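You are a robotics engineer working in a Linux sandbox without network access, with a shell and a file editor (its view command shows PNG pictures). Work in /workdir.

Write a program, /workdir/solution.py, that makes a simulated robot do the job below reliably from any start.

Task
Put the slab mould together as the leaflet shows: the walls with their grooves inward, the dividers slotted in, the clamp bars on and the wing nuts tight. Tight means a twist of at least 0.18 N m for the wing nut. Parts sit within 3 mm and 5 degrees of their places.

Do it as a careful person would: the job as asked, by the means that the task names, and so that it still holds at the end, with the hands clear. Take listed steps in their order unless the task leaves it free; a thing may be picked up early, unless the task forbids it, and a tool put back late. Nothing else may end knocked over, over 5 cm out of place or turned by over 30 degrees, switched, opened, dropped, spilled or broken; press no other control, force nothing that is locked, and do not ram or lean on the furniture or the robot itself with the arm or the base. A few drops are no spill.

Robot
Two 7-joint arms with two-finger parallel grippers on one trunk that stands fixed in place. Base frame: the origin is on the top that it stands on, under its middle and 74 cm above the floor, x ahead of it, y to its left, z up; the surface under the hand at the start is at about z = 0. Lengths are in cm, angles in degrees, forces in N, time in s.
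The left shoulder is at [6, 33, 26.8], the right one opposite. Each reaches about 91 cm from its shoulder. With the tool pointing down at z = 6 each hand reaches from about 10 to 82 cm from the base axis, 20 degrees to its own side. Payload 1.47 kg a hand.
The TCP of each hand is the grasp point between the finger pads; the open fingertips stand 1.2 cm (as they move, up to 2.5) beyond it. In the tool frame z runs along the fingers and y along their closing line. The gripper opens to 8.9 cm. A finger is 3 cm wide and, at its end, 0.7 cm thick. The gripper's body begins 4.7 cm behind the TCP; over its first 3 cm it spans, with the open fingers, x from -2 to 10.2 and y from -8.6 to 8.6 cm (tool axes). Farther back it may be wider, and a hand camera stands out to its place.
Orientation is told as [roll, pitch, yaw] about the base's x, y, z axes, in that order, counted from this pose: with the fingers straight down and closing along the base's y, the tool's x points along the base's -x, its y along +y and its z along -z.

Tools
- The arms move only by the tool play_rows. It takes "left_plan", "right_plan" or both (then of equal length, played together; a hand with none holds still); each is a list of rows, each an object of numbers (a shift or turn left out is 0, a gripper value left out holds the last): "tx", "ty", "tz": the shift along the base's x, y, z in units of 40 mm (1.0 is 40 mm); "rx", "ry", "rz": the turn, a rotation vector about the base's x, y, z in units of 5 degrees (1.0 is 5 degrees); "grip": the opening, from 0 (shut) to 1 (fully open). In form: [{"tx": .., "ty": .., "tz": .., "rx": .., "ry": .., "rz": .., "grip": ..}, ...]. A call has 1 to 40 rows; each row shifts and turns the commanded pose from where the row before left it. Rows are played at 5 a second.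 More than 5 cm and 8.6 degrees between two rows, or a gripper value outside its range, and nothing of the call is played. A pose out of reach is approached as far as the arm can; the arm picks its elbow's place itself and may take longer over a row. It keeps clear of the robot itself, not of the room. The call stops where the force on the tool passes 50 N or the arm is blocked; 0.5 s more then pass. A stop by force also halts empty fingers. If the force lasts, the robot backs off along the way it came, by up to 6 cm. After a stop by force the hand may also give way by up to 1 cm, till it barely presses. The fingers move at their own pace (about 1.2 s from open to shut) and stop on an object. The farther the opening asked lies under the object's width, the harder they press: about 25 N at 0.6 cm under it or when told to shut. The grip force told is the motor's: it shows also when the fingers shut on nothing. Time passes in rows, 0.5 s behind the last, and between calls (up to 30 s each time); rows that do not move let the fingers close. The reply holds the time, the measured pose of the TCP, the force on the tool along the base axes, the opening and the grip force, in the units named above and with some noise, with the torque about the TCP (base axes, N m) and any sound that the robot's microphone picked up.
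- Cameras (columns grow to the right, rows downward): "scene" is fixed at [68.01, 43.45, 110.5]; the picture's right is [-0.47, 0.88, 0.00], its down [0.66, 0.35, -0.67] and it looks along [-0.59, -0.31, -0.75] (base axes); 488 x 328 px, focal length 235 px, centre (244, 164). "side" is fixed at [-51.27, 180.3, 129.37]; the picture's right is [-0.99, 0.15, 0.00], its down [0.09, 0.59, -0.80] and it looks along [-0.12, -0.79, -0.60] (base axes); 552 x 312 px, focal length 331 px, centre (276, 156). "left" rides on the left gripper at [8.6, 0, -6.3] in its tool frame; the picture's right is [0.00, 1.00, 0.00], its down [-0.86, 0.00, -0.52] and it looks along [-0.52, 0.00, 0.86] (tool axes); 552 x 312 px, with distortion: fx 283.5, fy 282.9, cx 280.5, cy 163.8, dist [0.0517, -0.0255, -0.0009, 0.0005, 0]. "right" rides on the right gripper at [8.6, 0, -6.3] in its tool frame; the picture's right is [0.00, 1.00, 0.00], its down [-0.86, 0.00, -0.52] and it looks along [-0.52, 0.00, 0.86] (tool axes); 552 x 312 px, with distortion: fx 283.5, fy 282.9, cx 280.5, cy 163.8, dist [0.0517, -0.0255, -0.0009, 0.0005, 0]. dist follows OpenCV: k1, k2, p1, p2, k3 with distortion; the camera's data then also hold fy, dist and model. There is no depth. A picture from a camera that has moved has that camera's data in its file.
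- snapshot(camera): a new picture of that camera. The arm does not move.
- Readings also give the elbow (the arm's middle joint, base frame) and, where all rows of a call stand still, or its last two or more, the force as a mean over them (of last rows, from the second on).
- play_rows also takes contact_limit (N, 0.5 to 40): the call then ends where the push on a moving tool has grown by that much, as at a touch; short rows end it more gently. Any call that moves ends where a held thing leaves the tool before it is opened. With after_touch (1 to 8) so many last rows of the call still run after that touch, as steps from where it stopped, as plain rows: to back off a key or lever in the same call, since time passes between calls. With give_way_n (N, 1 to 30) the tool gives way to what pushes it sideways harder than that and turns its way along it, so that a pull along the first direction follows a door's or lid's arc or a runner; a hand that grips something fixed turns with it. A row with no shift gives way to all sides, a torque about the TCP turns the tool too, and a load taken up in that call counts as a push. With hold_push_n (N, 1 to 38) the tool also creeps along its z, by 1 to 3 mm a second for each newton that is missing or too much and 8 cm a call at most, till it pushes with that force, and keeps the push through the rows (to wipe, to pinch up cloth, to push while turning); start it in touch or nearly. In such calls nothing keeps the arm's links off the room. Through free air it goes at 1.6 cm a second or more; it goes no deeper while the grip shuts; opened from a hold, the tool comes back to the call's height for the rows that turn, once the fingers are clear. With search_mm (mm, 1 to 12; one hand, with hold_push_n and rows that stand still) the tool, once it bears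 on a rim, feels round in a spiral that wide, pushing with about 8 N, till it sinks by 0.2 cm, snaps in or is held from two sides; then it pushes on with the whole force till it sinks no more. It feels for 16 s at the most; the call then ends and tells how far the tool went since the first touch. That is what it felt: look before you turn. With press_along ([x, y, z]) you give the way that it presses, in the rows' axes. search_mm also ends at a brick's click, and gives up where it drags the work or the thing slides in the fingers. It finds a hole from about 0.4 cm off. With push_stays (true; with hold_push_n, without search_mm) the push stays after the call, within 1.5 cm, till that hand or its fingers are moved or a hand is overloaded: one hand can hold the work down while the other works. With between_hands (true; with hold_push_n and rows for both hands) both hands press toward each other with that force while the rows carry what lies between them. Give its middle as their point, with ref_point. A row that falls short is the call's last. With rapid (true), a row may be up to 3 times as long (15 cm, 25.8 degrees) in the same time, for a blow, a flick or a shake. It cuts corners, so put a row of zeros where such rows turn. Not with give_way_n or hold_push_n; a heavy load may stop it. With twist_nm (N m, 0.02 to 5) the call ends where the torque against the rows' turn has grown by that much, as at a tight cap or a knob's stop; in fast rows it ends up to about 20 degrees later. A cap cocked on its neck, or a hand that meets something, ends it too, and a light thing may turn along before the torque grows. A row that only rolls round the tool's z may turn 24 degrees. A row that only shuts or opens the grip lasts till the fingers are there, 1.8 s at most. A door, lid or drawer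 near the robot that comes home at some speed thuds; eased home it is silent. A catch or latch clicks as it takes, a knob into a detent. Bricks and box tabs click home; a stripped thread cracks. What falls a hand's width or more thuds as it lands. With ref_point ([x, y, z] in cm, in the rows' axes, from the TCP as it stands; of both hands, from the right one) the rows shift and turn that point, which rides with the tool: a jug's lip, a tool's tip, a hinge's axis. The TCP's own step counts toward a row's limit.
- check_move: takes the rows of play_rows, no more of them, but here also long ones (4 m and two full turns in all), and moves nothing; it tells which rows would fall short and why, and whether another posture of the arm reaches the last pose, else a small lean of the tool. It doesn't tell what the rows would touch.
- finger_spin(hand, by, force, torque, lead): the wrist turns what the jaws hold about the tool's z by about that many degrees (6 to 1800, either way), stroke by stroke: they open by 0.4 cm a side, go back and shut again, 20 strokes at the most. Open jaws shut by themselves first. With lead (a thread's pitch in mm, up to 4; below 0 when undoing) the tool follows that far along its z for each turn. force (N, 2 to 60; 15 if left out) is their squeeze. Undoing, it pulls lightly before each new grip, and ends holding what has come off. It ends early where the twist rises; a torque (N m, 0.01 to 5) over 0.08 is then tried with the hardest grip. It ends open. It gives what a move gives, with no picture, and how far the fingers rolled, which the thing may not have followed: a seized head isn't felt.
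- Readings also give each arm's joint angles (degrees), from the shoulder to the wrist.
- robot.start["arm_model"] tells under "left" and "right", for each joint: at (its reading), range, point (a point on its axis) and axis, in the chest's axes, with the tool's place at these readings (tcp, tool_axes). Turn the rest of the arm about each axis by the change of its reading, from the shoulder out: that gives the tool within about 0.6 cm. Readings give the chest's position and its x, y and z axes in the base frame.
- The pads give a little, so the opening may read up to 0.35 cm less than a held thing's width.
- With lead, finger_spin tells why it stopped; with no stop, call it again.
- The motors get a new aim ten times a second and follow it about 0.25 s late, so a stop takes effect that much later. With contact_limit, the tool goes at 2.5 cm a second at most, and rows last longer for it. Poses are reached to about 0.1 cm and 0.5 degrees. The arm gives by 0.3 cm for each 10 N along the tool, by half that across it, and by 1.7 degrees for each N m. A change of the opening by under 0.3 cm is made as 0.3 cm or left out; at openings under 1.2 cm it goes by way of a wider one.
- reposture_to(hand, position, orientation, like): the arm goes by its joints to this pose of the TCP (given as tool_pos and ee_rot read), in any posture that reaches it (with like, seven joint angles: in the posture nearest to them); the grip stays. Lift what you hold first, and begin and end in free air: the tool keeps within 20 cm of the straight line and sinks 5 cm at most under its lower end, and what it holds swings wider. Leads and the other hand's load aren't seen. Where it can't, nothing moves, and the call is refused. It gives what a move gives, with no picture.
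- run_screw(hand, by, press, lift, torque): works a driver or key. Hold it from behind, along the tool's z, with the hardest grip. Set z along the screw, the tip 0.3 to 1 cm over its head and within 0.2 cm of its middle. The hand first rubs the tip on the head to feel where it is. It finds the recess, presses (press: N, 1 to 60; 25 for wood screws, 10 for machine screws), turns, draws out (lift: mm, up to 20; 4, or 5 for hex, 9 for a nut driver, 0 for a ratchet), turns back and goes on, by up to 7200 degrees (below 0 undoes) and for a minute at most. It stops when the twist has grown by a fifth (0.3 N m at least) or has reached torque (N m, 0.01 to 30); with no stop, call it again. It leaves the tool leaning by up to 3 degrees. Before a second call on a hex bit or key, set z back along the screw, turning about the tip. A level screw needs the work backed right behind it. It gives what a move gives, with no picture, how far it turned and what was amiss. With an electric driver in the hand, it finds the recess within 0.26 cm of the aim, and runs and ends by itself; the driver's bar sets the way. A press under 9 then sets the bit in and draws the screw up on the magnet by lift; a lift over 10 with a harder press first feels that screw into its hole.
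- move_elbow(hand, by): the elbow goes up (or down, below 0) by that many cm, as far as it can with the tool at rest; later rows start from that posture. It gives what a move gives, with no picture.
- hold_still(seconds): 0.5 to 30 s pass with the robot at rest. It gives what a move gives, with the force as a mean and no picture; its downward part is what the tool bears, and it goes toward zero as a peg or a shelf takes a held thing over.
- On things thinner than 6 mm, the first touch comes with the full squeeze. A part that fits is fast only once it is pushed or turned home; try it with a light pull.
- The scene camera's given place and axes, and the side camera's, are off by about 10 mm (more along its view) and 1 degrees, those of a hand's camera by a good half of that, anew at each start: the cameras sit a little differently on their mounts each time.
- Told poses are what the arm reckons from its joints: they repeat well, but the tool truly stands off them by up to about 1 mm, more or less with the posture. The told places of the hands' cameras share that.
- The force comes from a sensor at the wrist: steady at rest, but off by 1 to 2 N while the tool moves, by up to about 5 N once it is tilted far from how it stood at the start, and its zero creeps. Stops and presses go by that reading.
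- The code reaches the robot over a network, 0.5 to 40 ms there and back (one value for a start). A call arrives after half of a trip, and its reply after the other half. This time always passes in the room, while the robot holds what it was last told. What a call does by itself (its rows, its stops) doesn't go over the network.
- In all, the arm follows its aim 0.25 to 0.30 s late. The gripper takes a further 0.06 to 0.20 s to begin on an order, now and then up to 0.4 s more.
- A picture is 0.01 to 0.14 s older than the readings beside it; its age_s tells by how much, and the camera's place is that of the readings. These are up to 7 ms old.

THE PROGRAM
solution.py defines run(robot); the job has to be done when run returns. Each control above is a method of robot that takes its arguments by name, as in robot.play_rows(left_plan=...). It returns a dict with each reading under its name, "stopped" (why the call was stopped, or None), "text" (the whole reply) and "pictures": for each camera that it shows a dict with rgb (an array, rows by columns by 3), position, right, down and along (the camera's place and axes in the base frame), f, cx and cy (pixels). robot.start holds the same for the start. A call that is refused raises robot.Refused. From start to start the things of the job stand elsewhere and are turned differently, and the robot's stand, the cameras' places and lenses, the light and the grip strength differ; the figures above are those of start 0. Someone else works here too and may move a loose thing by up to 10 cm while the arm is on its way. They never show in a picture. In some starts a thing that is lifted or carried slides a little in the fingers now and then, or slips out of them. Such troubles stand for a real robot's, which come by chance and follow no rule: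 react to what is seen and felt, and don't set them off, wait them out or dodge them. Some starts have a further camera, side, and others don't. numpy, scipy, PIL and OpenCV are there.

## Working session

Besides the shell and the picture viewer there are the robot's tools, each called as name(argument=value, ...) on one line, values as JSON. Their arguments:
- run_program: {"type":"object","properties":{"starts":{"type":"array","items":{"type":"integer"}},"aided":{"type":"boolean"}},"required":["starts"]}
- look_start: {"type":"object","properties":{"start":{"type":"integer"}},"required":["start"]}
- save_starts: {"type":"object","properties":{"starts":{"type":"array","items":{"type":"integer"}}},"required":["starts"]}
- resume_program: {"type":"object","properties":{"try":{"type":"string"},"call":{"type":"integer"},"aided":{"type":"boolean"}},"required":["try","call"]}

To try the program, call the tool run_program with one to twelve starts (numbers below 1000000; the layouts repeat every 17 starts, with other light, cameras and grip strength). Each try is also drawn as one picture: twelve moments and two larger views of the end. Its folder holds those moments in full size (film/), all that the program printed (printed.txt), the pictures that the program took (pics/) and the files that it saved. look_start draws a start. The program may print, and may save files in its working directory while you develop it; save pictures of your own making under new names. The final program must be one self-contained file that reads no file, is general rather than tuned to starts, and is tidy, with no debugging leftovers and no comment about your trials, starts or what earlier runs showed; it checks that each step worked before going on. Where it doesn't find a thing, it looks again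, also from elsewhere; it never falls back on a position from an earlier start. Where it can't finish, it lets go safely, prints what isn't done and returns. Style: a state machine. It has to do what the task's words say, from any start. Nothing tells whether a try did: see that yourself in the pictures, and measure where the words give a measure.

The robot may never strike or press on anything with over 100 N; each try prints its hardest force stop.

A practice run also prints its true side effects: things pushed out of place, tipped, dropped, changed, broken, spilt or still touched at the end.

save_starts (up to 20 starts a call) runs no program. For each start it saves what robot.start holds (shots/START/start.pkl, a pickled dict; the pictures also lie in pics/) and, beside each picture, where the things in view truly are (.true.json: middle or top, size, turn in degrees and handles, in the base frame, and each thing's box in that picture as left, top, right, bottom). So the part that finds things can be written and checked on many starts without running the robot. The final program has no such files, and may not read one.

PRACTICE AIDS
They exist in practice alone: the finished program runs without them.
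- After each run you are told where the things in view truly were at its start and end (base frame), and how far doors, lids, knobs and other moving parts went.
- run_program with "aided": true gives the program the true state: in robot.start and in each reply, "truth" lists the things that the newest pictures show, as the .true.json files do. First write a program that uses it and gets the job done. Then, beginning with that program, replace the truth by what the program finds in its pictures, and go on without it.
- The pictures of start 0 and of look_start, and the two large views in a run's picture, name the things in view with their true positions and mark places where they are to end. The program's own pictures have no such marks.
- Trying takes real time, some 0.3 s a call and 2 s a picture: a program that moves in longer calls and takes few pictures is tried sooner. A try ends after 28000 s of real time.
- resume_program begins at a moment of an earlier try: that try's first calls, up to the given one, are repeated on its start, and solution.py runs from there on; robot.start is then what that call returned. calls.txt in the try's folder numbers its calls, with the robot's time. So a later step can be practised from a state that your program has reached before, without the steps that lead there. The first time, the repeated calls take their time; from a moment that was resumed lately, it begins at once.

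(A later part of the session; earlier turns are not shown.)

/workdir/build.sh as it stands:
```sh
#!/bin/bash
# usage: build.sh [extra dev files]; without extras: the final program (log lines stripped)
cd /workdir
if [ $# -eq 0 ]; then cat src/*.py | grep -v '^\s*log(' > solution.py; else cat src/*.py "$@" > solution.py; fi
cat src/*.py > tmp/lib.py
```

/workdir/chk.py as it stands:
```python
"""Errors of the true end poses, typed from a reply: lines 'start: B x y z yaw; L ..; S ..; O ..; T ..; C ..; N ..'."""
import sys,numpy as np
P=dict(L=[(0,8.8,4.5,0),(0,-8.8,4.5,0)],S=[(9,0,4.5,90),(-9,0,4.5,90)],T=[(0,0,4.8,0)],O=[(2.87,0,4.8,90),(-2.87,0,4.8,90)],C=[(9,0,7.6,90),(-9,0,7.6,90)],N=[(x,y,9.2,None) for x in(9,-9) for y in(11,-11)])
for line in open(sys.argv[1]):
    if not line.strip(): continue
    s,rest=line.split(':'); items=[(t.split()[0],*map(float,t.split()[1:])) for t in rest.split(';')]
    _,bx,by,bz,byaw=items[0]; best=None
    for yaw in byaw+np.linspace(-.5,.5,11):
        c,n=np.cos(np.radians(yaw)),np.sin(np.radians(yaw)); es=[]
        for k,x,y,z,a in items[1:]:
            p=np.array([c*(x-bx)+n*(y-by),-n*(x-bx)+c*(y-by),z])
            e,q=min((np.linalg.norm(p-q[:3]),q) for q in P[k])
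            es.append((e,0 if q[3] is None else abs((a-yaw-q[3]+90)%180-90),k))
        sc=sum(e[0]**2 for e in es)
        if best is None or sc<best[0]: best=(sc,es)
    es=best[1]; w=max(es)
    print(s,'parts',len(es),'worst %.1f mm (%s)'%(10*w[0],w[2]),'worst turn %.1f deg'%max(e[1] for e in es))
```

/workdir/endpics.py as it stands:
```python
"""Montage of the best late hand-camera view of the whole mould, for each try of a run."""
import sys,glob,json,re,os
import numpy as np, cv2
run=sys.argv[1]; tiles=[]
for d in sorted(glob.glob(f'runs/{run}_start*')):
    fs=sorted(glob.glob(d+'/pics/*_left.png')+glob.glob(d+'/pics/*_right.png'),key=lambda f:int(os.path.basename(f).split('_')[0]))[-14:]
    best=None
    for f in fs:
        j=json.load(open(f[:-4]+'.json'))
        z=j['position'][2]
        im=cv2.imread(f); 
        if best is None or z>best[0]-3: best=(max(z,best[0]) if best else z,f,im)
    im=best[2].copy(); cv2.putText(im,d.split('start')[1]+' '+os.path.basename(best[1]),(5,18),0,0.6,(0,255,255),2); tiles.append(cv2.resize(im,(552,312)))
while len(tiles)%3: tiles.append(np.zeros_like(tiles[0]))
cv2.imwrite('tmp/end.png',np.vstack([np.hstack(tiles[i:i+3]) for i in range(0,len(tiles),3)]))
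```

resume_program(try="050_start307", call=1355)

```text
start 307: the program ran to its end; ended at 3062 s after 433 calls; force stops 0; side effects: none; picture: runs/052_start307/film.png
truly, at the start (base frame, cm): slab mould base middle [60.2, -35.3, 4.7], turned -42.0 degrees; long wall middle [46.6, -17.0, 3.3], turned -135.0 degrees; short wall middle [39.5, -10.0, 3.3], turned -135.0 degrees; one-slot divider middle [72.7, -54.4, 3.0], turned -135.0 degrees; clamp bar middle [76.6, -62.6, 1.4], turned -135.0 degrees; long wall middle [50.1, -20.6, 3.3], turned -135.0 degrees; short wall middle [43.1, -13.5, 3.3], turned -135.0 degrees; one-slot divider middle [75.3, -57.0, 3.0], turned -135.0 degrees; clamp bar middle [80.3, -66.2, 1.4], turned -135.0 degrees; two-slot divider middle [70.0, -51.8, 3.0], turned -135.0 degrees; wing nut middle [42.8, -50.1, 0.6], turned 129.0 degrees; wing nut middle [27.1, -38.5, 0.6], turned 160.0 degrees; wing nut middle [42.5, 2.5, 0.6], turned -164.0 degrees; parts holder middle [42.7, -17.4, 1.0], turned -45.0 degrees; leaflet middle [78.0, -15.5, 13.3], turned -46.0 degrees
truly, at the end (base frame, cm): slab mould base middle [60.3, -35.3, 4.7], turned -43.0 degrees; long wall middle [66.3, -28.8, 4.5], turned 138.0 degrees; short wall middle [67.0, -41.4, 4.5], turned 48.0 degrees; one-slot divider middle [58.3, -33.4, 4.8], turned -132.0 degrees; clamp bar middle [53.8, -29.3, 7.6], turned -132.0 degrees; long wall middle [54.4, -41.8, 4.5], turned -43.0 degrees; short wall middle [53.7, -29.3, 4.5], turned -132.0 degrees; one-slot divider middle [62.5, -37.3, 4.8], turned -132.0 degrees; clamp bar middle [67.0, -41.4, 7.6], turned 47.0 degrees; two-slot divider middle [60.3, -35.4, 4.8], turned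 137.0 degrees; wing nut middle [46.2, -37.4, 9.2], turned -144.0 degrees; wing nut middle [61.1, -21.1, 9.2], turned -117.0 degrees
A wing nut bears a twist of 0.36 N m.
A wing nut bears a twist of 0.42 N m.
A wing nut bears a twist of 0.37 N m.
A wing nut bears a twist of 0.42 N m.
A wing nut bears a twist of 0.53 N m.
A wing nut bears a twist of 0.60 N m.
A wing nut bears a twist of 0.41 N m.
A wing nut bears a twist of 0.48 N m.
The mould is put together.
```

```bash
cd /workdir && ./build.sh; python unused.py; awk 'length>120' solution.py; cp solution.py tmp/final_d.py; diff tmp/final_c.py tmp/final_d.py
```

```text
1216c1216
<     """The wing nuts that the views show at some spots."""
---
>     """The wing nuts that the views show at some spots: on a part, on the bench or on a holder's pegs."""
1222c1222,1223
<             resting = blockers.distance(nut.boxes) > -0.5 and (blockers + BENCH).distance(nut.boxes) < 1.5
---
>             gap = blockers.distance(nut.boxes)
>             resting = gap > -0.5 and (gap < 1.5 or BENCH.distance(nut.boxes) < 3.3)
```

run_program(starts=[318,319,320,321,322,323,324,325,326,327,328,329])

```text
start 318: the program ran to its end; ended at 2657 s after 1539 calls; force stops 0; side effects: none; picture: runs/053_start318/film.png
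truly, at the start (base frame, cm): slab mould base middle [30.9, -11.6, 4.7], turned -89.0 degrees; long wall middle [35.9, 10.0, 3.3], turned -180.0 degrees; short wall middle [35.9, 20.0, 3.3], turned -180.0 degrees; one-slot divider middle [34.0, -33.1, 3.0], turned -177.0 degrees; clamp bar middle [31.6, -41.8, 1.4], turned -177.0 degrees; long wall middle [35.9, 5.0, 3.3], turned -180.0 degrees; short wall middle [35.9, 15.0, 3.3], turned -180.0 degrees; one-slot divider middle [34.3, -36.8, 3.0], turned -177.0 degrees; clamp bar middle [27.1, -49.7, 1.6], turned -163.0 degrees; two-slot divider middle [33.8, -29.4, 3.0], turned -177.0 degrees; leaflet middle [58.9, -15.1, 13.3], turned -93.0 degrees; soap blackberry middle [41.9, -54.8, 1.4], turned -87.0 degrees; soap blackberry middle [42.2, -59.7, 1.4], turned -87.0 degrees; green cake slice middle [32.8, -57.9, 3.1], turned 93.0 degrees; big soap raspberry middle [42.5, -64.7, 1.4], turned -87.0 degrees; parts holder middle [31.4, -38.6, 1.0], turned -87.0 degrees
truly, at the end (base frame, cm): slab mould base middle [30.8, -11.4, 4.7], turned -89.0 degrees; long wall middle [39.6, -11.2, 4.5], turned 91.0 degrees; short wall middle [31.1, -20.4, 4.5], turned 1.0 degrees; one-slot divider middle [30.8, -8.5, 4.8], turned -179.0 degrees; clamp bar middle [30.7, -2.4, 7.6], turned -179.0 degrees; long wall middle [22.0, -11.6, 4.5], turned -89.0 degrees; one-slot divider middle [30.9, -14.2, 4.8], turned -179.0 degrees; clamp bar middle [31.1, -20.3, 7.6], turned -179.0 degrees; two-slot divider middle [30.8, -11.4, 4.8], turned 91.0 degrees; wing nut middle [42.0, -20.2, 9.2], turned -113.0 degrees; wing nut middle [41.6, -2.2, 9.2], turned -164.0 degrees; green cake slice middle [23.7, -68.3, 3.1], turned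 -87.0 degrees; pink cake slice middle [23.1, -58.5, 3.1], turned 93.0 degrees; pink cake slice middle [33.3, -67.7, 3.1], turned -87.0 degrees; green cake slice middle [32.8, -57.9, 3.1], turned 93.0 degrees; cake parts tray middle [32.9, -62.8, 0.6], turned -87.0 degrees
A wing nut bears a twist of 0.38 N m.
A wing nut bears a twist of 0.39 N m.
A wing nut bears a twist of 0.37 N m.
A wing nut bears a twist of 0.44 N m.
A wing nut bears a twist of 0.59 N m.
A wing nut bears a twist of 0.61 N m.
A wing nut bears a twist of 0.47 N m.
A wing nut bears a twist of 0.55 N m.
The mould is put together.

start 319: the program ran to its end; ended at 3604 s after 2076 calls; force stops 0; side effects: none; picture: runs/053_start319/film.png
truly, at the start (base frame, cm): slab mould base middle [30.0, 27.8, 4.7], turned -91.0 degrees; long wall middle [35.9, 50.0, 3.3], turned 180.0 degrees; short wall middle [35.9, 60.0, 3.3], turned 180.0 degrees; one-slot divider middle [35.9, 6.1, 3.0], turned -180.0 degrees; clamp bar middle [32.9, -2.4, 1.4], turned -180.0 degrees; long wall middle [35.9, 45.0, 3.3], turned 180.0 degrees; short wall middle [35.9, 55.0, 3.3], turned 180.0 degrees; one-slot divider middle [35.9, 2.4, 3.0], turned -180.0 degrees; clamp bar middle [26.5, -10.7, 1.6], turned -167.0 degrees; two-slot divider middle [35.9, 9.8, 3.0], turned -180.0 degrees; wing nut middle [19.3, 66.6, 0.6], turned 4.0 degrees; wing nut middle [20.7, 44.2, 1.4], turned 32.0 degrees; wing nut middle [22.9, 60.9, 1.4], turned -6.0 degrees; wing nut middle [2.7, 45.0, 0.6], turned -163.0 degrees; parts holder middle [32.9, 0.8, 1.0], turned -90.0 degrees; soap blackberry middle [42.4, -16.0, 1.4], turned -90.0 degrees
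truly, at the end (base frame, cm): slab mould base middle [33.5, 27.8, 4.7], turned -92.0 degrees; long wall middle [42.3, 27.5, 4.5], turned 88.0 degrees; short wall middle [33.8, 36.8, 4.5], turned 178.0 degrees; one-slot divider middle [33.4, 24.9, 4.8], turned -2.0 degrees; clamp bar middle [33.3, 18.8, 7.6], turned 178.0 degrees; long wall middle [24.7, 28.1, 4.5], turned -92.0 degrees; short wall middle [33.3, 18.8, 4.5], turned -2.0 degrees; one-slot divider middle [33.7, 30.7, 4.8], turned -2.0 degrees; clamp bar middle [33.9, 36.8, 7.6], turned -2.0 degrees; two-slot divider middle [33.5, 27.8, 4.8], turned 88.0 degrees; wing nut middle [22.2, 19.1, 9.2], turned 81.0 degrees; cake stand middle [29.4, -47.0, 2.6], turned -90.0 degrees; parts holder middle [32.9, 52.6, 1.0], turned -90.0 degrees
Setback: the one-slot divider slipped out of the right hand.
Setback: the one-slot divider is not where it was.
Setback: the wing nut slipped out of the right hand.
Setback: the wing nut did not go in.
Setback: the wing nut did not go in.
A wing nut bears a twist of 0.45 N m.
A wing nut bears a twist of 0.40 N m.
A wing nut bears a twist of 0.38 N m.
A wing nut bears a twist of 0.56 N m.
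A wing nut bears a twist of 0.56 N m.
A wing nut bears a twist of 0.53 N m.
A wing nut bears a twist of 0.44 N m.
A wing nut bears a twist of 0.68 N m.
The mould is put together.

start 320: the program ran to its end; ended at 3234 s after 1787 calls; force stops 0; side effects: none; picture: runs/053_start320/film.png
truly, at the start (base frame, cm): slab mould base middle [32.1, 7.3, 4.7], turned -86.0 degrees; long wall middle [36.6, 30.9, 3.3], turned -179.0 degrees; short wall middle [36.5, 40.9, 3.3], turned -179.0 degrees; one-slot divider middle [34.6, -13.5, 3.0], turned 178.0 degrees; clamp bar middle [31.3, -21.9, 1.4], turned 178.0 degrees; long wall middle [36.6, 25.9, 3.3], turned -179.0 degrees; short wall middle [36.6, 35.9, 3.3], turned -179.0 degrees; one-slot divider middle [34.5, -17.2, 3.0], turned 178.0 degrees; clamp bar middle [32.7, -27.3, 1.4], turned -174.0 degrees; two-slot divider middle [34.8, -9.8, 3.0], turned 178.0 degrees; wing nut middle [38.6, 48.6, 0.6], turned 177.0 degrees; leaflet middle [59.4, 7.0, 13.3], turned -90.0 degrees; parts holder middle [33.6, 33.4, 1.0], turned -89.0 degrees; parts holder middle [31.4, -18.7, 1.0], turned -92.0 degrees
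truly, at the end (base frame, cm): slab mould base middle [32.0, 7.2, 4.7], turned -86.0 degrees; long wall middle [23.2, 6.5, 4.5], turned -86.0 degrees; short wall middle [31.5, 16.2, 4.5], turned 4.0 degrees; one-slot divider middle [32.3, 4.3, 4.8], turned 4.0 degrees; clamp bar middle [32.7, -1.8, 7.6], turned -176.0 degrees; long wall middle [40.8, 7.8, 4.5], turned 94.0 degrees; short wall middle [32.7, -1.9, 4.5], turned 4.0 degrees; one-slot divider middle [31.9, 10.0, 4.8], turned 4.0 degrees; clamp bar middle [31.5, 16.1, 7.6], turned -176.0 degrees; two-slot divider middle [32.1, 7.1, 4.8], turned -86.0 degrees; wing nut middle [20.4, 15.4, 9.2], turned 171.0 degrees; wing nut middle [21.7, -2.6, 9.2], turned -67.0 degrees; cake stand middle [29.4, -67.0, 2.6], turned -90.0 degrees; green cake slice middle [23.4, -48.4, 3.1], turned -90.0 degrees; pink cake slice middle [33.1, -48.4, 3.1], turned -90.0 degrees; pink cake slice middle [23.4, -38.6, 3.1], turned 90.0 degrees
truly, parts that move: window handle turns from 0 (shut) to 90 (open) degrees: 0 at the start, 0 to 0 on the way, 0 at the end
Setback: the short wall slipped out of the left hand.
Setback: the wing nut slipped out of the left hand.
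Setback: the fingers missed the wing nut.
Setback: the fingers missed the wing nut.
Setback: the wing nut had to be pushed free.
A wing nut bears a twist of 0.41 N m.
A wing nut bears a twist of 0.38 N m.
A wing nut bears a twist of 0.37 N m.
A wing nut bears a twist of 0.46 N m.
A wing nut bears a twist of 0.63 N m.
A wing nut bears a twist of 0.60 N m.
A wing nut bears a twist of 0.39 N m.
A wing nut bears a twist of 0.55 N m.
The mould is put together.

start 321: the program ran to its end; ended at 3569 s after 2106 calls; force stops 0; side effects: none; picture: runs/053_start321/film.png
truly, at the start (base frame, cm): slab mould base middle [31.3, -3.3, 4.7], turned -87.0 degrees; long wall middle [34.4, 19.3, 3.3], turned -179.0 degrees; short wall middle [34.2, 29.3, 3.3], turned -179.0 degrees; one-slot divider middle [33.3, -24.4, 3.0], turned -178.0 degrees; clamp bar middle [30.6, -33.1, 1.4], turned -178.0 degrees; long wall middle [34.5, 14.3, 3.3], turned -179.0 degrees; short wall middle [34.3, 24.3, 3.3], turned -179.0 degrees; one-slot divider middle [33.5, -28.1, 3.0], turned -178.0 degrees; clamp bar middle [30.8, -38.3, 1.4], turned -178.0 degrees; two-slot divider middle [33.2, -20.7, 3.0], turned -178.0 degrees; wing nut middle [43.0, 38.9, 0.6], turned -49.0 degrees; parts holder middle [30.5, -29.8, 1.0], turned -88.0 degrees; parts holder middle [31.4, 21.8, 1.0], turned -89.0 degrees; leaflet middle [59.6, -2.4, 13.3], turned -90.0 degrees; green cake slice middle [33.1, -48.6, 3.1], turned 90.0 degrees; soap blackberry middle [42.4, -46.0, 1.4], turned -90.0 degrees
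truly, at the end (base frame, cm): slab mould base middle [31.3, -3.4, 4.7], turned -87.0 degrees; long wall middle [22.5, -4.0, 4.5], turned -87.0 degrees; short wall middle [31.8, -12.4, 4.5], turned 3.0 degrees; one-slot divider middle [31.5, -6.3, 4.8], turned -177.0 degrees; clamp bar middle [30.9, 5.6, 7.6], turned -177.0 degrees; long wall middle [40.1, -3.0, 4.5], turned 93.0 degrees; short wall middle [30.9, 5.6, 4.5], turned -177.0 degrees; one-slot divider middle [31.2, -0.6, 4.8], turned -177.0 degrees; clamp bar middle [31.9, -12.3, 7.6], turned -177.0 degrees; wing nut middle [20.8, -13.0, 9.2], turned -89.0 degrees; green cake slice middle [23.4, -58.4, 3.1], turned -90.0 degrees; pink cake slice middle [23.4, -48.6, 3.1], turned 90.0 degrees; cake stand middle [29.4, -77.0, 2.6], turned -90.0 degrees; pink cake slice middle [33.1, -58.4, 3.1], turned -90.0 degrees; green cake slice middle [33.1, -48.6, 3.1], turned 90.0 degrees; cake parts tray middle [32.9, -53.5, 0.6], turned -90.0 degrees
truly, parts that move: window handle turns from 0 (shut) to 90 (open) degrees: 0 at the start, 0 to 0 on the way, 0 at the end
Setback: the two-slot divider slipped out of the left hand.
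Setback: the clamp bar did not go in.
Setback: the clamp bar did not go in.
Setback: the wing nut slipped out of the right hand.
Setback: the wing nut slipped out of the left hand.
Setback: the wing nut slipped out of the left hand.
Setback: the wing nut slipped out of the left hand.
A wing nut bears a twist of 0.43 N m.
A wing nut bears a twist of 0.40 N m.
A wing nut bears a twist of 0.40 N m.
A wing nut bears a twist of 0.39 N m.
A wing nut bears a twist of 0.58 N m.
A wing nut bears a twist of 0.61 N m.
A wing nut bears a twist of 0.51 N m.
A wing nut bears a twist of 0.45 N m.
The mould is put together.

start 322: the program ran to its end; ended at 2719 s after 1537 calls; force stops 0; side effects: none; picture: runs/053_start322/film.png
truly, at the start (base frame, cm): slab mould base middle [33.4, -32.1, 4.7], turned -92.0 degrees; long wall middle [35.9, -10.0, 3.3], turned -180.0 degrees; short wall middle [35.9, 0.0, 3.3], turned -180.0 degrees; one-slot divider middle [36.9, -53.8, 3.0], turned -180.0 degrees; clamp bar middle [33.9, -62.4, 1.4], turned -180.0 degrees; long wall middle [35.9, -15.0, 3.3], turned -180.0 degrees; short wall middle [35.9, -5.0, 3.3], turned -180.0 degrees; one-slot divider middle [36.9, -57.5, 3.0], turned -180.0 degrees; clamp bar middle [43.4, -69.7, 1.4], turned 178.0 degrees; two-slot divider middle [36.9, -50.1, 3.0], turned -180.0 degrees; pink cake slice middle [23.4, -78.6, 3.1], turned 90.0 degrees; parts holder middle [32.9, -7.5, 1.0], turned -90.0 degrees; green cake slice middle [33.1, -78.6, 3.1], turned 90.0 degrees; green cake slice middle [23.4, -88.4, 3.1], turned -90.0 degrees; pink cake slice middle [33.1, -88.4, 3.1], turned -90.0 degrees; cake parts tray middle [32.9, -83.5, 0.6], turned -90.0 degrees
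truly, at the end (base frame, cm): slab mould base middle [33.3, -32.1, 4.7], turned -93.0 degrees; long wall middle [42.1, -32.5, 4.5], turned 87.0 degrees; short wall middle [32.9, -41.1, 4.5], turned -3.0 degrees; one-slot divider middle [33.5, -29.2, 4.8], turned 177.0 degrees; clamp bar middle [33.8, -23.1, 7.6], turned 177.0 degrees; long wall middle [24.5, -31.7, 4.5], turned -93.0 degrees; short wall middle [33.8, -23.1, 4.5], turned 177.0 degrees; one-slot divider middle [33.2, -35.0, 4.8], turned 177.0 degrees; clamp bar middle [32.9, -41.0, 7.6], turned -3.0 degrees; two-slot divider middle [33.3, -32.1, 4.8], turned 87.0 degrees; wing nut middle [44.7, -23.6, 9.2], turned -46.0 degrees; wing nut middle [43.8, -41.6, 9.2], turned -83.0 degrees; wing nut middle [21.8, -40.5, 9.2], turned -159.0 degrees; wing nut middle [22.7, -22.6, 9.2], turned -76.0 degrees; pink cake slice middle [23.4, -78.6, 3.1], turned 90.0 degrees; green cake slice middle [33.1, -78.6, 3.1], turned 90.0 degrees
A wing nut bears a twist of 0.39 N m.
A wing nut bears a twist of 0.43 N m.
A wing nut bears a twist of 0.36 N m.
A wing nut bears a twist of 0.37 N m.
A wing nut bears a twist of 0.58 N m.
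A wing nut bears a twist of 0.58 N m.
A wing nut bears a twist of 0.52 N m.
A wing nut bears a twist of 0.49 N m.
The mould is put together.

start 323: the program ran to its end; ended at 2990 s after 1718 calls; force stops 0; side effects: none; picture: runs/053_start323/film.png
truly, at the start (base frame, cm): slab mould base middle [28.8, -4.2, 4.7], turned 179.0 degrees; long wall middle [35.9, 20.0, 3.3], turned -180.0 degrees; short wall middle [35.9, 30.0, 3.3], turned -180.0 degrees; one-slot divider middle [35.9, -23.9, 3.0], turned -180.0 degrees; clamp bar middle [32.9, -32.4, 1.4], turned -180.0 degrees; long wall middle [35.9, 15.0, 3.3], turned -180.0 degrees; short wall middle [35.9, 25.0, 3.3], turned -180.0 degrees; one-slot divider middle [35.9, -27.6, 3.0], turned -180.0 degrees; clamp bar middle [32.9, -37.6, 1.4], turned -180.0 degrees; two-slot divider middle [35.9, -20.2, 3.0], turned -180.0 degrees; wing nut middle [45.4, 34.6, 0.6], turned 52.0 degrees; wing nut middle [44.7, 7.8, 0.6], turned -144.0 degrees; wing nut middle [36.7, 36.7, 0.6], turned 69.0 degrees; leaflet middle [58.6, -2.1, 13.3], turned -90.0 degrees; parts holder middle [32.9, 22.5, 1.0], turned -90.0 degrees; parts holder middle [32.9, -29.2, 1.0], turned -90.0 degrees
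truly, at the end (base frame, cm): slab mould base middle [28.7, -4.2, 4.7], turned 179.0 degrees; long wall middle [28.6, -13.0, 4.5], turned -1.0 degrees; short wall middle [19.8, -4.0, 4.5], turned -91.0 degrees; one-slot divider middle [31.6, -4.2, 4.8], turned 89.0 degrees; clamp bar middle [37.8, -4.2, 7.6], turned -91.0 degrees; long wall middle [28.9, 4.7, 4.5], turned 179.0 degrees; short wall middle [37.8, -4.3, 4.5], turned 89.0 degrees; one-slot divider middle [25.9, -4.1, 4.8], turned -91.0 degrees; clamp bar middle [19.8, -4.0, 7.6], turned -91.0 degrees; two-slot divider middle [28.8, -4.2, 4.8], turned -1.0 degrees; wing nut middle [37.6, -15.3, 9.2], turned -133.0 degrees; wing nut middle [19.6, -15.0, 9.2], turned -21.0 degrees; green cake slice middle [23.4, -58.4, 3.1], turned -90.0 degrees; pink cake slice middle [23.4, -48.6, 3.1], turned 90.0 degrees; cake stand middle [29.4, -77.0, 2.6], turned -90.0 degrees; pink cake slice middle [33.1, -58.4, 3.1], turned -90.0 degrees
truly, parts that move: window handle turns from 0 (shut) to 90 (open) degrees: 0 at the start, 0 to 0 on the way, 0 at the end
Setback: the fingers met something at the clamp bar.
Setback: the clamp bar is not where it was.
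Setback: the wing nut has turned in the right hand.
A wing nut bears a twist of 0.42 N m.
A wing nut bears a twist of 0.52 N m.
A wing nut bears a twist of 0.41 N m.
A wing nut bears a twist of 0.43 N m.
A wing nut bears a twist of 0.57 N m.
A wing nut bears a twist of 0.59 N m.
A wing nut bears a twist of 0.49 N m.
A wing nut bears a twist of 0.54 N m.
The mould is put together.

start 324: the program ran to its end; ended at 3331 s after 1784 calls; force stops 0; side effects: none; picture: runs/053_start324/film.png
truly, at the start (base frame, cm): slab mould base middle [60.2, -35.3, 4.7], turned -42.0 degrees; long wall middle [46.6, -17.0, 3.3], turned -135.0 degrees; short wall middle [39.5, -10.0, 3.3], turned -135.0 degrees; one-slot divider middle [72.7, -54.4, 3.0], turned -135.0 degrees; clamp bar middle [76.6, -62.6, 1.4], turned -135.0 degrees; long wall middle [50.1, -20.6, 3.3], turned -135.0 degrees; short wall middle [43.1, -13.5, 3.3], turned -135.0 degrees; one-slot divider middle [75.3, -57.0, 3.0], turned -135.0 degrees; clamp bar middle [80.3, -66.2, 1.4], turned -135.0 degrees; two-slot divider middle [70.0, -51.8, 3.0], turned -135.0 degrees; wing nut middle [42.8, -50.1, 0.6], turned 129.0 degrees; wing nut middle [42.5, 2.5, 0.6], turned -164.0 degrees; wing nut middle [31.3, -9.3, 0.6], turned 39.0 degrees; parts holder middle [42.7, -17.4, 1.0], turned -45.0 degrees; leaflet middle [78.0, -15.5, 13.3], turned -46.0 degrees
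truly, at the end (base frame, cm): slab mould base middle [60.5, -34.9, 4.7], turned -44.0 degrees; long wall middle [66.7, -28.6, 4.5], turned 136.0 degrees; short wall middle [67.0, -41.1, 4.5], turned 46.0 degrees; one-slot divider middle [58.5, -32.9, 4.8], turned -134.0 degrees; clamp bar middle [54.1, -28.7, 7.6], turned -134.0 degrees; long wall middle [54.4, -41.2, 4.5], turned -44.0 degrees; short wall middle [54.1, -28.6, 4.5], turned -134.0 degrees; one-slot divider middle [62.7, -36.9, 4.8], turned -134.0 degrees; clamp bar middle [67.0, -41.1, 7.6], turned 46.0 degrees; two-slot divider middle [60.6, -34.9, 4.8], turned 136.0 degrees; wing nut middle [46.4, -36.5, 9.2], turned -82.0 degrees
Setback: the long wall slipped out of the right hand.
Setback: the clamp bar did not go in.
Setback: no way was found to fetch a clamp bar.
Setback: the clamp bar had to be pushed free.
Setback: the clamp bar had to be pushed free.
Setback: the clamp bar had to be pushed free.
Setback: the clamp bar had to be pushed free.
Setback: the clamp bar had to be pushed free.
Setback: the clamp bar had to be pushed free.
Setback: the wing nut slipped out of the left hand.
Setback: the wing nut slipped out of the right hand.
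Setback: the wing nut slipped out of the left hand.
Setback: the wing nut slipped out of the right hand.
A wing nut bears a twist of 0.43 N m.
A wing nut bears a twist of 0.41 N m.
A wing nut bears a twist of 0.46 N m.
A wing nut bears a twist of 0.44 N m.
A wing nut bears a twist of 0.52 N m.
A wing nut bears a twist of 0.52 N m.
A wing nut bears a twist of 0.50 N m.
A wing nut bears a twist of 0.49 N m.
The mould is put together.

start 325: the program ran to its end; ended at 2728 s after 1609 calls; force stops 0; side effects: none; picture: runs/053_start325/film.png
truly, at the start (base frame, cm): slab mould base middle [29.5, -2.3, 4.7], turned -85.0 degrees; long wall middle [35.9, 20.0, 3.3], turned -180.0 degrees; short wall middle [35.9, 30.0, 3.3], turned -180.0 degrees; one-slot divider middle [34.3, -24.2, 3.0], turned -177.0 degrees; clamp bar middle [31.7, -32.9, 1.4], turned -177.0 degrees; long wall middle [35.9, 15.0, 3.3], turned -180.0 degrees; short wall middle [35.9, 25.0, 3.3], turned -180.0 degrees; one-slot divider middle [34.5, -27.9, 3.0], turned -177.0 degrees; clamp bar middle [31.9, -38.1, 1.4], turned -177.0 degrees; two-slot divider middle [34.2, -20.5, 3.0], turned -177.0 degrees; wing nut middle [43.5, 36.3, 0.6], turned 83.0 degrees; parts holder middle [32.9, 22.5, 1.0], turned -90.0 degrees; leaflet middle [58.8, -5.3, 13.3], turned -89.0 degrees; parts holder middle [31.6, -29.6, 1.0], turned -87.0 degrees
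truly, at the end (base frame, cm): slab mould base middle [29.4, -2.3, 4.7], turned -85.0 degrees; long wall middle [20.7, -3.1, 4.5], turned -85.0 degrees; short wall middle [30.3, -11.3, 4.5], turned 5.0 degrees; one-slot divider middle [29.7, -5.2, 4.8], turned -175.0 degrees; clamp bar middle [28.7, 6.8, 7.6], turned -175.0 degrees; long wall middle [38.2, -1.5, 4.5], turned 95.0 degrees; short wall middle [28.7, 6.7, 4.5], turned -175.0 degrees; one-slot divider middle [29.2, 0.5, 4.8], turned -175.0 degrees; clamp bar middle [30.3, -11.2, 7.6], turned -175.0 degrees; two-slot divider middle [29.4, -2.4, 4.8], turned 95.0 degrees; wing nut middle [41.2, -10.3, 9.2], turned -175.0 degrees; green cake slice middle [23.4, -58.4, 3.1], turned -90.0 degrees; pink cake slice middle [23.4, -48.6, 3.1], turned 90.0 degrees; cake stand middle [29.4, -77.0, 2.6], turned -90.0 degrees; pink cake slice middle [33.1, -58.4, 3.1], turned -90.0 degrees; green cake slice middle [33.1, -48.6, 3.1], turned 90.0 degrees
A wing nut bears a twist of 0.39 N m.
A wing nut bears a twist of 0.43 N m.
A wing nut bears a twist of 0.37 N m.
A wing nut bears a twist of 0.38 N m.
A wing nut bears a twist of 0.63 N m.
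A wing nut bears a twist of 0.63 N m.
A wing nut bears a twist of 0.43 N m.
A wing nut bears a twist of 0.39 N m.
The mould is put together.

start 326: the program ran to its end; ended at 2773 s after 1622 calls; force stops 0; side effects: none; picture: runs/053_start326/film.png
truly, at the start (base frame, cm): slab mould base middle [34.5, -3.4, 4.7], turned -86.0 degrees; long wall middle [35.9, 20.0, 3.3], turned -180.0 degrees; short wall middle [35.9, 30.0, 3.3], turned -180.0 degrees; one-slot divider middle [35.9, -23.9, 3.0], turned -180.0 degrees; clamp bar middle [32.9, -32.4, 1.4], turned -180.0 degrees; long wall middle [35.9, 15.0, 3.3], turned -180.0 degrees; short wall middle [35.9, 25.0, 3.3], turned -180.0 degrees; one-slot divider middle [35.9, -27.6, 3.0], turned -180.0 degrees; clamp bar middle [30.6, -38.4, 1.4], turned 11.0 degrees; two-slot divider middle [35.9, -20.2, 3.0], turned -180.0 degrees; wing nut middle [33.1, 38.6, 0.6], turned 176.0 degrees; wing nut middle [55.4, 30.9, 0.6], turned 36.0 degrees; parts holder middle [32.9, -29.2, 1.0], turned -90.0 degrees; leaflet middle [59.4, -3.0, 13.3], turned -90.0 degrees; parts holder middle [32.9, 22.5, 1.0], turned -90.0 degrees; green cake slice middle [33.1, -48.6, 3.1], turned 90.0 degrees
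truly, at the end (base frame, cm): slab mould base middle [34.4, -3.4, 4.7], turned -86.0 degrees; long wall middle [25.6, -4.1, 4.5], turned -86.0 degrees; short wall middle [35.1, -12.4, 4.5], turned 4.0 degrees; one-slot divider middle [34.7, -6.3, 4.8], turned -176.0 degrees; clamp bar middle [35.2, -12.3, 7.6], turned -176.0 degrees; long wall middle [43.3, -2.8, 4.5], turned 94.0 degrees; short wall middle [33.8, 5.6, 4.5], turned -176.0 degrees; one-slot divider middle [34.3, -0.6, 4.8], turned -176.0 degrees; clamp bar middle [33.8, 5.6, 7.6], turned 4.0 degrees; two-slot divider middle [34.4, -3.4, 4.8], turned -86.0 degrees; wing nut middle [46.1, -11.6, 9.2], turned -176.0 degrees; wing nut middle [44.7, 6.4, 9.2], turned -159.0 degrees; green cake slice middle [23.4, -58.4, 3.1], turned -90.0 degrees; pink cake slice middle [23.4, -48.6, 3.1], turned 90.0 degrees; cake stand middle [29.4, -77.0, 2.6], turned -90.0 degrees; pink cake slice middle [33.1, -58.4, 3.1], turned -90.0 degrees
A wing nut bears a twist of 0.46 N m.
A wing nut bears a twist of 0.48 N m.
A wing nut bears a twist of 0.37 N m.
A wing nut bears a twist of 0.42 N m.
A wing nut bears a twist of 0.58 N m.
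A wing nut bears a twist of 0.59 N m.
A wing nut bears a twist of 0.43 N m.
A wing nut bears a twist of 0.49 N m.
The mould is put together.

start 327: the program ran to its end; ended at 2948 s after 1727 calls; force stops 0; side effects: none; picture: runs/053_start327/film.png
truly, at the start (base frame, cm): slab mould base middle [30.4, -13.5, 4.7], turned -90.0 degrees; long wall middle [31.6, 11.1, 3.3], turned 178.0 degrees; short wall middle [31.9, 21.1, 3.3], turned 178.0 degrees; one-slot divider middle [30.9, -33.9, 3.0], turned 180.0 degrees; clamp bar middle [27.9, -42.4, 1.4], turned -180.0 degrees; long wall middle [31.4, 6.1, 3.3], turned 178.0 degrees; short wall middle [31.7, 16.1, 3.3], turned 178.0 degrees; one-slot divider middle [30.9, -37.6, 3.0], turned 180.0 degrees; clamp bar middle [27.9, -47.6, 1.4], turned -180.0 degrees; two-slot divider middle [30.9, -30.2, 3.0], turned 180.0 degrees; wing nut middle [1.1, 10.3, 0.6], turned 179.0 degrees; wing nut middle [35.3, 27.3, 0.6], turned 11.0 degrees; wing nut middle [7.8, 11.6, 0.6], turned -3.0 degrees; wing nut middle [18.9, 19.6, 1.4], turned -132.0 degrees; leaflet middle [54.4, -13.0, 13.3], turned -90.0 degrees; parts holder middle [27.9, -39.2, 1.0], turned -90.0 degrees
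truly, at the end (base frame, cm): slab mould base middle [30.3, -13.4, 4.7], turned -91.0 degrees; long wall middle [39.2, -13.5, 4.5], turned 89.0 degrees; short wall middle [30.3, -22.4, 4.5], turned -1.0 degrees; one-slot divider middle [30.5, -10.4, 4.8], turned 179.0 degrees; clamp bar middle [30.5, -4.3, 7.6], turned 179.0 degrees; long wall middle [21.6, -13.2, 4.5], turned -91.0 degrees; short wall middle [30.5, -4.4, 4.5], turned 179.0 degrees; one-slot divider middle [30.4, -16.2, 4.8], turned -1.0 degrees; clamp bar middle [30.3, -22.3, 7.6], turned -1.0 degrees; two-slot divider middle [30.4, -13.3, 4.8], turned 89.0 degrees; wing nut middle [19.4, -4.3, 9.2], turned 166.0 degrees; wing nut middle [41.2, -22.5, 9.2], turned -171.0 degrees; wing nut middle [41.4, -4.5, 9.2], turned -164.0 degrees; green cake slice middle [18.4, -68.4, 3.1], turned -90.0 degrees; pink cake slice middle [18.4, -58.6, 3.1], turned 90.0 degrees; pink cake slice middle [28.1, -68.4, 3.1], turned -90.0 degrees
Setback: the wing nut slipped out of the left hand.
A wing nut bears a twist of 0.37 N m.
A wing nut bears a twist of 0.37 N m.
A wing nut bears a twist of 0.42 N m.
A wing nut bears a twist of 0.40 N m.
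A wing nut bears a twist of 0.59 N m.
A wing nut bears a twist of 0.60 N m.
A wing nut bears a twist of 0.42 N m.
A wing nut bears a twist of 0.39 N m.
The mould is put together.

start 328: the program ran to its end; ended at 2918 s after 1655 calls; force stops 0; side effects: none; picture: runs/053_start328/film.png
truly, at the start (base frame, cm): slab mould base middle [31.6, -14.0, 4.7], turned -89.0 degrees; long wall middle [34.9, 8.3, 3.3], turned 179.0 degrees; short wall middle [35.1, 18.3, 3.3], turned 179.0 degrees; one-slot divider middle [35.1, -34.0, 3.0], turned 180.0 degrees; clamp bar middle [41.3, -42.2, 1.4], turned -6.0 degrees; long wall middle [34.8, 3.3, 3.3], turned 179.0 degrees; short wall middle [35.0, 13.3, 3.3], turned 179.0 degrees; one-slot divider middle [35.1, -37.7, 3.0], turned 180.0 degrees; clamp bar middle [37.3, -48.4, 1.4], turned -174.0 degrees; two-slot divider middle [35.1, -30.3, 3.0], turned 180.0 degrees; wing nut middle [39.1, 25.6, 0.6], turned -40.0 degrees; soap blackberry middle [42.4, -56.0, 1.4], turned -90.0 degrees; leaflet middle [58.6, -9.7, 13.3], turned -87.0 degrees; green cake slice middle [33.1, -58.6, 3.1], turned 90.0 degrees; soap blackberry middle [42.4, -61.0, 1.4], turned -90.0 degrees; parts holder middle [32.0, 10.9, 1.0], turned -91.0 degrees
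truly, at the end (base frame, cm): slab mould base middle [31.5, -14.0, 4.7], turned -89.0 degrees; long wall middle [40.4, -13.8, 4.5], turned 91.0 degrees; short wall middle [31.8, -23.0, 4.5], turned 1.0 degrees; one-slot divider middle [31.7, -16.8, 4.8], turned -179.0 degrees; clamp bar middle [31.8, -23.0, 7.6], turned 1.0 degrees; long wall middle [22.8, -14.1, 4.5], turned -89.0 degrees; short wall middle [31.5, -4.9, 4.5], turned -179.0 degrees; one-slot divider middle [31.5, -11.0, 4.8], turned -179.0 degrees; clamp bar middle [31.5, -4.9, 7.6], turned -179.0 degrees; two-slot divider middle [31.6, -13.9, 4.8], turned -89.0 degrees; wing nut middle [42.4, -4.8, 9.2], turned -159.0 degrees; wing nut middle [42.7, -22.8, 9.2], turned -106.0 degrees; green cake slice middle [23.4, -68.4, 3.1], turned -90.0 degrees; pink cake slice middle [23.4, -58.6, 3.1], turned 90.0 degrees; pink cake slice middle [33.1, -68.4, 3.1], turned -90.0 degrees; green cake slice middle [33.1, -58.6, 3.1], turned 90.0 degrees
truly, parts that move: window handle turns from 0 (shut) to 90 (open) degrees: 0 at the start, 0 to 0 on the way, 0 at the end
Setback: the right hand did not arrive: it fell short.
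Setback: the fingers met something at the wing nut.
Setback: the wing nut had to be pushed free.
A wing nut bears a twist of 0.42 N m.
A wing nut bears a twist of 0.45 N m.
A wing nut bears a twist of 0.45 N m.
A wing nut bears a twist of 0.47 N m.
A wing nut bears a twist of 0.51 N m.
A wing nut bears a twist of 0.54 N m.
A wing nut bears a twist of 0.48 N m.
A wing nut bears a twist of 0.48 N m.
The mould is put together.

start 329: the program ran to its end; ended at 2626 s after 1549 calls; force stops 0; side effects: none; picture: runs/053_start329/film.png
truly, at the start (base frame, cm): slab mould base middle [32.9, -3.0, 4.7], turned -93.0 degrees; long wall middle [35.9, 20.0, 3.3], turned -180.0 degrees; short wall middle [35.9, 30.0, 3.3], turned -180.0 degrees; one-slot divider middle [35.8, -25.0, 3.0], turned -180.0 degrees; clamp bar middle [32.8, -33.6, 1.4], turned -180.0 degrees; long wall middle [35.9, 15.0, 3.3], turned -180.0 degrees; short wall middle [35.9, 25.0, 3.3], turned -180.0 degrees; one-slot divider middle [35.8, -28.7, 3.0], turned -180.0 degrees; clamp bar middle [32.8, -38.8, 1.4], turned -180.0 degrees; two-slot divider middle [35.8, -21.3, 3.0], turned -180.0 degrees; leaflet middle [59.5, -3.0, 13.3], turned -89.0 degrees; parts holder middle [32.8, -30.3, 1.0], turned -90.0 degrees; parts holder middle [32.9, 22.5, 1.0], turned -90.0 degrees; soap blackberry middle [42.4, -46.0, 1.4], turned -90.0 degrees; green cake slice middle [33.1, -48.6, 3.1], turned 90.0 degrees; soap blackberry middle [42.4, -51.0, 1.4], turned -90.0 degrees
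truly, at the end (base frame, cm): slab mould base middle [32.8, -3.1, 4.7], turned -92.0 degrees; long wall middle [24.0, -2.8, 4.5], turned -93.0 degrees; short wall middle [32.5, -12.1, 4.5], turned -2.0 degrees; one-slot divider middle [32.8, -6.0, 4.8], turned 178.0 degrees; clamp bar middle [33.3, 5.9, 7.6], turned 178.0 degrees; long wall middle [41.7, -3.5, 4.5], turned 88.0 degrees; short wall middle [33.2, 5.9, 4.5], turned 178.0 degrees; one-slot divider middle [32.9, -0.3, 4.8], turned -2.0 degrees; clamp bar middle [32.5, -12.1, 7.6], turned 177.0 degrees; two-slot divider middle [32.8, -3.1, 4.8], turned -92.0 degrees; wing nut middle [22.2, 6.4, 9.2], turned -19.0 degrees; wing nut middle [44.2, 5.4, 9.2], turned 132.0 degrees; green cake slice middle [23.4, -58.4, 3.1], turned -90.0 degrees; pink cake slice middle [23.4, -48.6, 3.1], turned 90.0 degrees; cake stand middle [29.4, -77.0, 2.6], turned -90.0 degrees; pink cake slice middle [33.1, -58.4, 3.1], turned -90.0 degrees
truly, parts that move: window handle turns from 0 (shut) to 90 (open) degrees: 0 at the start, 0 to 0 on the way, 0 at the end
A wing nut bears a twist of 0.45 N m.
A wing nut bears a twist of 0.40 N m.
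A wing nut bears a twist of 0.36 N m.
A wing nut bears a twist of 0.41 N m.
A wing nut bears a twist of 0.63 N m.
A wing nut bears a twist of 0.60 N m.
A wing nut bears a twist of 0.38 N m.
A wing nut bears a twist of 0.49 N m.
The mould is put together.
```

```bash
cd /workdir && cat > tmp/end053.txt <<'E'
318: B 30.8 -11.4 4.7 -89; L 39.6 -11.2 4.5 91; S 31.1 -20.4 4.5 1; O 30.8 -8.5 4.8 -179; C 30.7 -2.4 7.6 -179; L 22.0 -11.6 4.5 -89; O 30.9 -14.2 4.8 -179; C 31.1 -20.3 7.6 -179; T 30.8 -11.4 4.8 91; N 42.0 -20.2 9.2 0; N 41.6 -2.2 9.2 0
319: B 33.5 27.8 4.7 -92; L 42.3 27.5 4.5 88; S 33.8 36.8 4.5 178; O 33.4 24.9 4.8 -2; C 33.3 18.8 7.6 178; L 24.7 28.1 4.5 -92; S 33.3 18.8 4.5 -2; O 33.7 30.7 4.8 -2; C 33.9 36.8 7.6 -2; T 33.5 27.8 4.8 88; N 22.2 19.1 9.2 0
320: B 32.0 7.2 4.7 -86; L 23.2 6.5 4.5 -86; S 31.5 16.2 4.5 4; O 32.3 4.3 4.8 4; C 32.7 -1.8 7.6 -176; L 40.8 7.8 4.5 94; S 32.7 -1.9 4.5 4; O 31.9 10.0 4.8 4; C 31.5 16.1 7.6 -176; T 32.1 7.1 4.8 -86; N 20.4 15.4 9.2 0; N 21.7 -2.6 9.2 0
321: B 31.3 -3.4 4.7 -87; L 22.5 -4.0 4.5 -87; S 31.8 -12.4 4.5 3; O 31.5 -6.3 4.8 -177; C 30.9 5.6 7.6 -177; L 40.1 -3.0 4.5 93; S 30.9 5.6 4.5 -177; O 31.2 -0.6 4.8 -177; C 31.9 -12.3 7.6 -177; N 20.8 -13.0 9.2 0
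322: B 33.3 -32.1 4.7 -93; L 42.1 -32.5 4.5 87; S 32.9 -41.1 4.5 -3; O 33.5 -29.2 4.8 177; C 33.8 -23.1 7.6 177; L 24.5 -31.7 4.5 -93; S 33.8 -23.1 4.5 177; O 33.2 -35.0 4.8 177; C 32.9 -41.0 7.6 -3; T 33.3 -32.1 4.8 87; N 44.7 -23.6 9.2 0; N 43.8 -41.6 9.2 0; N 21.8 -40.5 9.2 0; N 22.7 -22.6 9.2 0
323: B 28.7 -4.2 4.7 179; L 28.6 -13.0 4.5 -1; S 19.8 -4.0 4.5 -91; O 31.6 -4.2 4.8 89; C 37.8 -4.2 7.6 -91; L 28.9 4.7 4.5 179; S 37.8 -4.3 4.5 89; O 25.9 -4.1 4.8 -91; C 19.8 -4.0 7.6 -91; T 28.8 -4.2 4.8 -1; N 37.6 -15.3 9.2 0; N 19.6 -15.0 9.2 0
324: B 60.5 -34.9 4.7 -44; L 66.7 -28.6 4.5 136; S 67.0 -41.1 4.5 46; O 58.5 -32.9 4.8 -134; C 54.1 -28.7 7.6 -134; L 54.4 -41.2 4.5 -44; S 54.1 -28.6 4.5 -134; O 62.7 -36.9 4.8 -134; C 67.0 -41.1 7.6 46; T 60.6 -34.9 4.8 136; N 46.4 -36.5 9.2 0
325: B 29.4 -2.3 4.7 -85; L 20.7 -3.1 4.5 -85; S 30.3 -11.3 4.5 5; O 29.7 -5.2 4.8 -175; C 28.7 6.8 7.6 -175; L 38.2 -1.5 4.5 95; S 28.7 6.7 4.5 -175; O 29.2 0.5 4.8 -175; C 30.3 -11.2 7.6 -175; T 29.4 -2.4 4.8 95; N 41.2 -10.3 9.2 0
326: B 34.4 -3.4 4.7 -86; L 25.6 -4.1 4.5 -86; S 35.1 -12.4 4.5 4; O 34.7 -6.3 4.8 -176; C 35.2 -12.3 7.6 -176; L 43.3 -2.8 4.5 94; S 33.8 5.6 4.5 -176; O 34.3 -0.6 4.8 -176; C 33.8 5.6 7.6 4; T 34.4 -3.4 4.8 -86; N 46.1 -11.6 9.2 0; N 44.7 6.4 9.2 0
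327: B 30.3 -13.4 4.7 -91; L 39.2 -13.5 4.5 89; S 30.3 -22.4 4.5 -1; O 30.5 -10.4 4.8 179; C 30.5 -4.3 7.6 179; L 21.6 -13.2 4.5 -91; S 30.5 -4.4 4.5 179; O 30.4 -16.2 4.8 -1; C 30.3 -22.3 7.6 -1; T 30.4 -13.3 4.8 89; N 19.4 -4.3 9.2 0; N 41.2 -22.5 9.2 0; N 41.4 -4.5 9.2 0
328: B 31.5 -14.0 4.7 -89; L 40.4 -13.8 4.5 91; S 31.8 -23.0 4.5 1; O 31.7 -16.8 4.8 -179; C 31.8 -23.0 7.6 1; L 22.8 -14.1 4.5 -89; S 31.5 -4.9 4.5 -179; O 31.5 -11.0 4.8 -179; C 31.5 -4.9 7.6 -179; T 31.6 -13.9 4.8 -89; N 42.4 -4.8 9.2 0; N 42.7 -22.8 9.2 0
329: B 32.8 -3.1 4.7 -92; L 24.0 -2.8 4.5 -93; S 32.5 -12.1 4.5 -2; O 32.8 -6.0 4.8 178; C 33.3 5.9 7.6 178; L 41.7 -3.5 4.5 88; S 33.2 5.9 4.5 178; O 32.9 -0.3 4.8 -2; C 32.5 -12.1 7.6 177; T 32.8 -3.1 4.8 -92; N 22.2 6.4 9.2 0; N 44.2 5.4 9.2 0
E
python chk.py tmp/end053.txt; python endpics.py 053; cmp solution.py runs/053_start320/solution.py && echo same; cat runs/053_start*/printed.txt | grep -c slipped; grep -l slipped runs/053_start*/printed.txt | wc -l; cat runs/053_start*/printed.txt | grep Setback | sed 's/the \(left\|right\) hand/a hand/' | sort | uniq -c | sort -rn
```

```text
318 parts 10 worst 1.4 mm (C) worst turn 0.3 deg
319 parts 10 worst 1.2 mm (C) worst turn 0.2 deg
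320 parts 11 worst 1.5 mm (C) worst turn 0.0 deg
321 parts 9 worst 1.4 mm (C) worst turn 0.1 deg
322 parts 13 worst 1.0 mm (C) worst turn 0.2 deg
323 parts 11 worst 1.6 mm (C) worst turn 0.2 deg
324 parts 10 worst 1.4 mm (O) worst turn 0.1 deg
325 parts 10 worst 1.7 mm (C) worst turn 0.1 deg
326 parts 11 worst 1.5 mm (C) worst turn 0.3 deg
327 parts 12 worst 2.1 mm (O) worst turn 0.3 deg
328 parts 11 worst 1.9 mm (S) worst turn 0.0 deg
329 parts 11 worst 1.2 mm (O) worst turn 0.6 deg
same
15
5
     11 Setback: the wing nut slipped out of a hand.
      6 Setback: the clamp bar had to be pushed free.
      3 Setback: the clamp bar did not go in.
      2 Setback: the wing nut had to be pushed free.
      2 Setback: the wing nut did not go in.
      2 Setback: the fingers missed the wing nut.
      1 Setback: the wing nut has turned in a hand.
      1 Setback: the two-slot divider slipped out of a hand.
      1 Setback: the short wall slipped out of a hand.
      1 Setback: the one-slot divider slipped out of a hand.
      1 Setback: the one-slot divider is not where it was.
      1 Setback: the long wall slipped out of a hand.
      1 Setback: the fingers met something at the wing nut.
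      1 Setback: the fingers met something at the clamp bar.
      1 Setback: the clamp bar is not where it was.
      1 Setback: no way was found to fetch a clamp bar.
      1 Setback: a hand did not arrive: it fell short.
```

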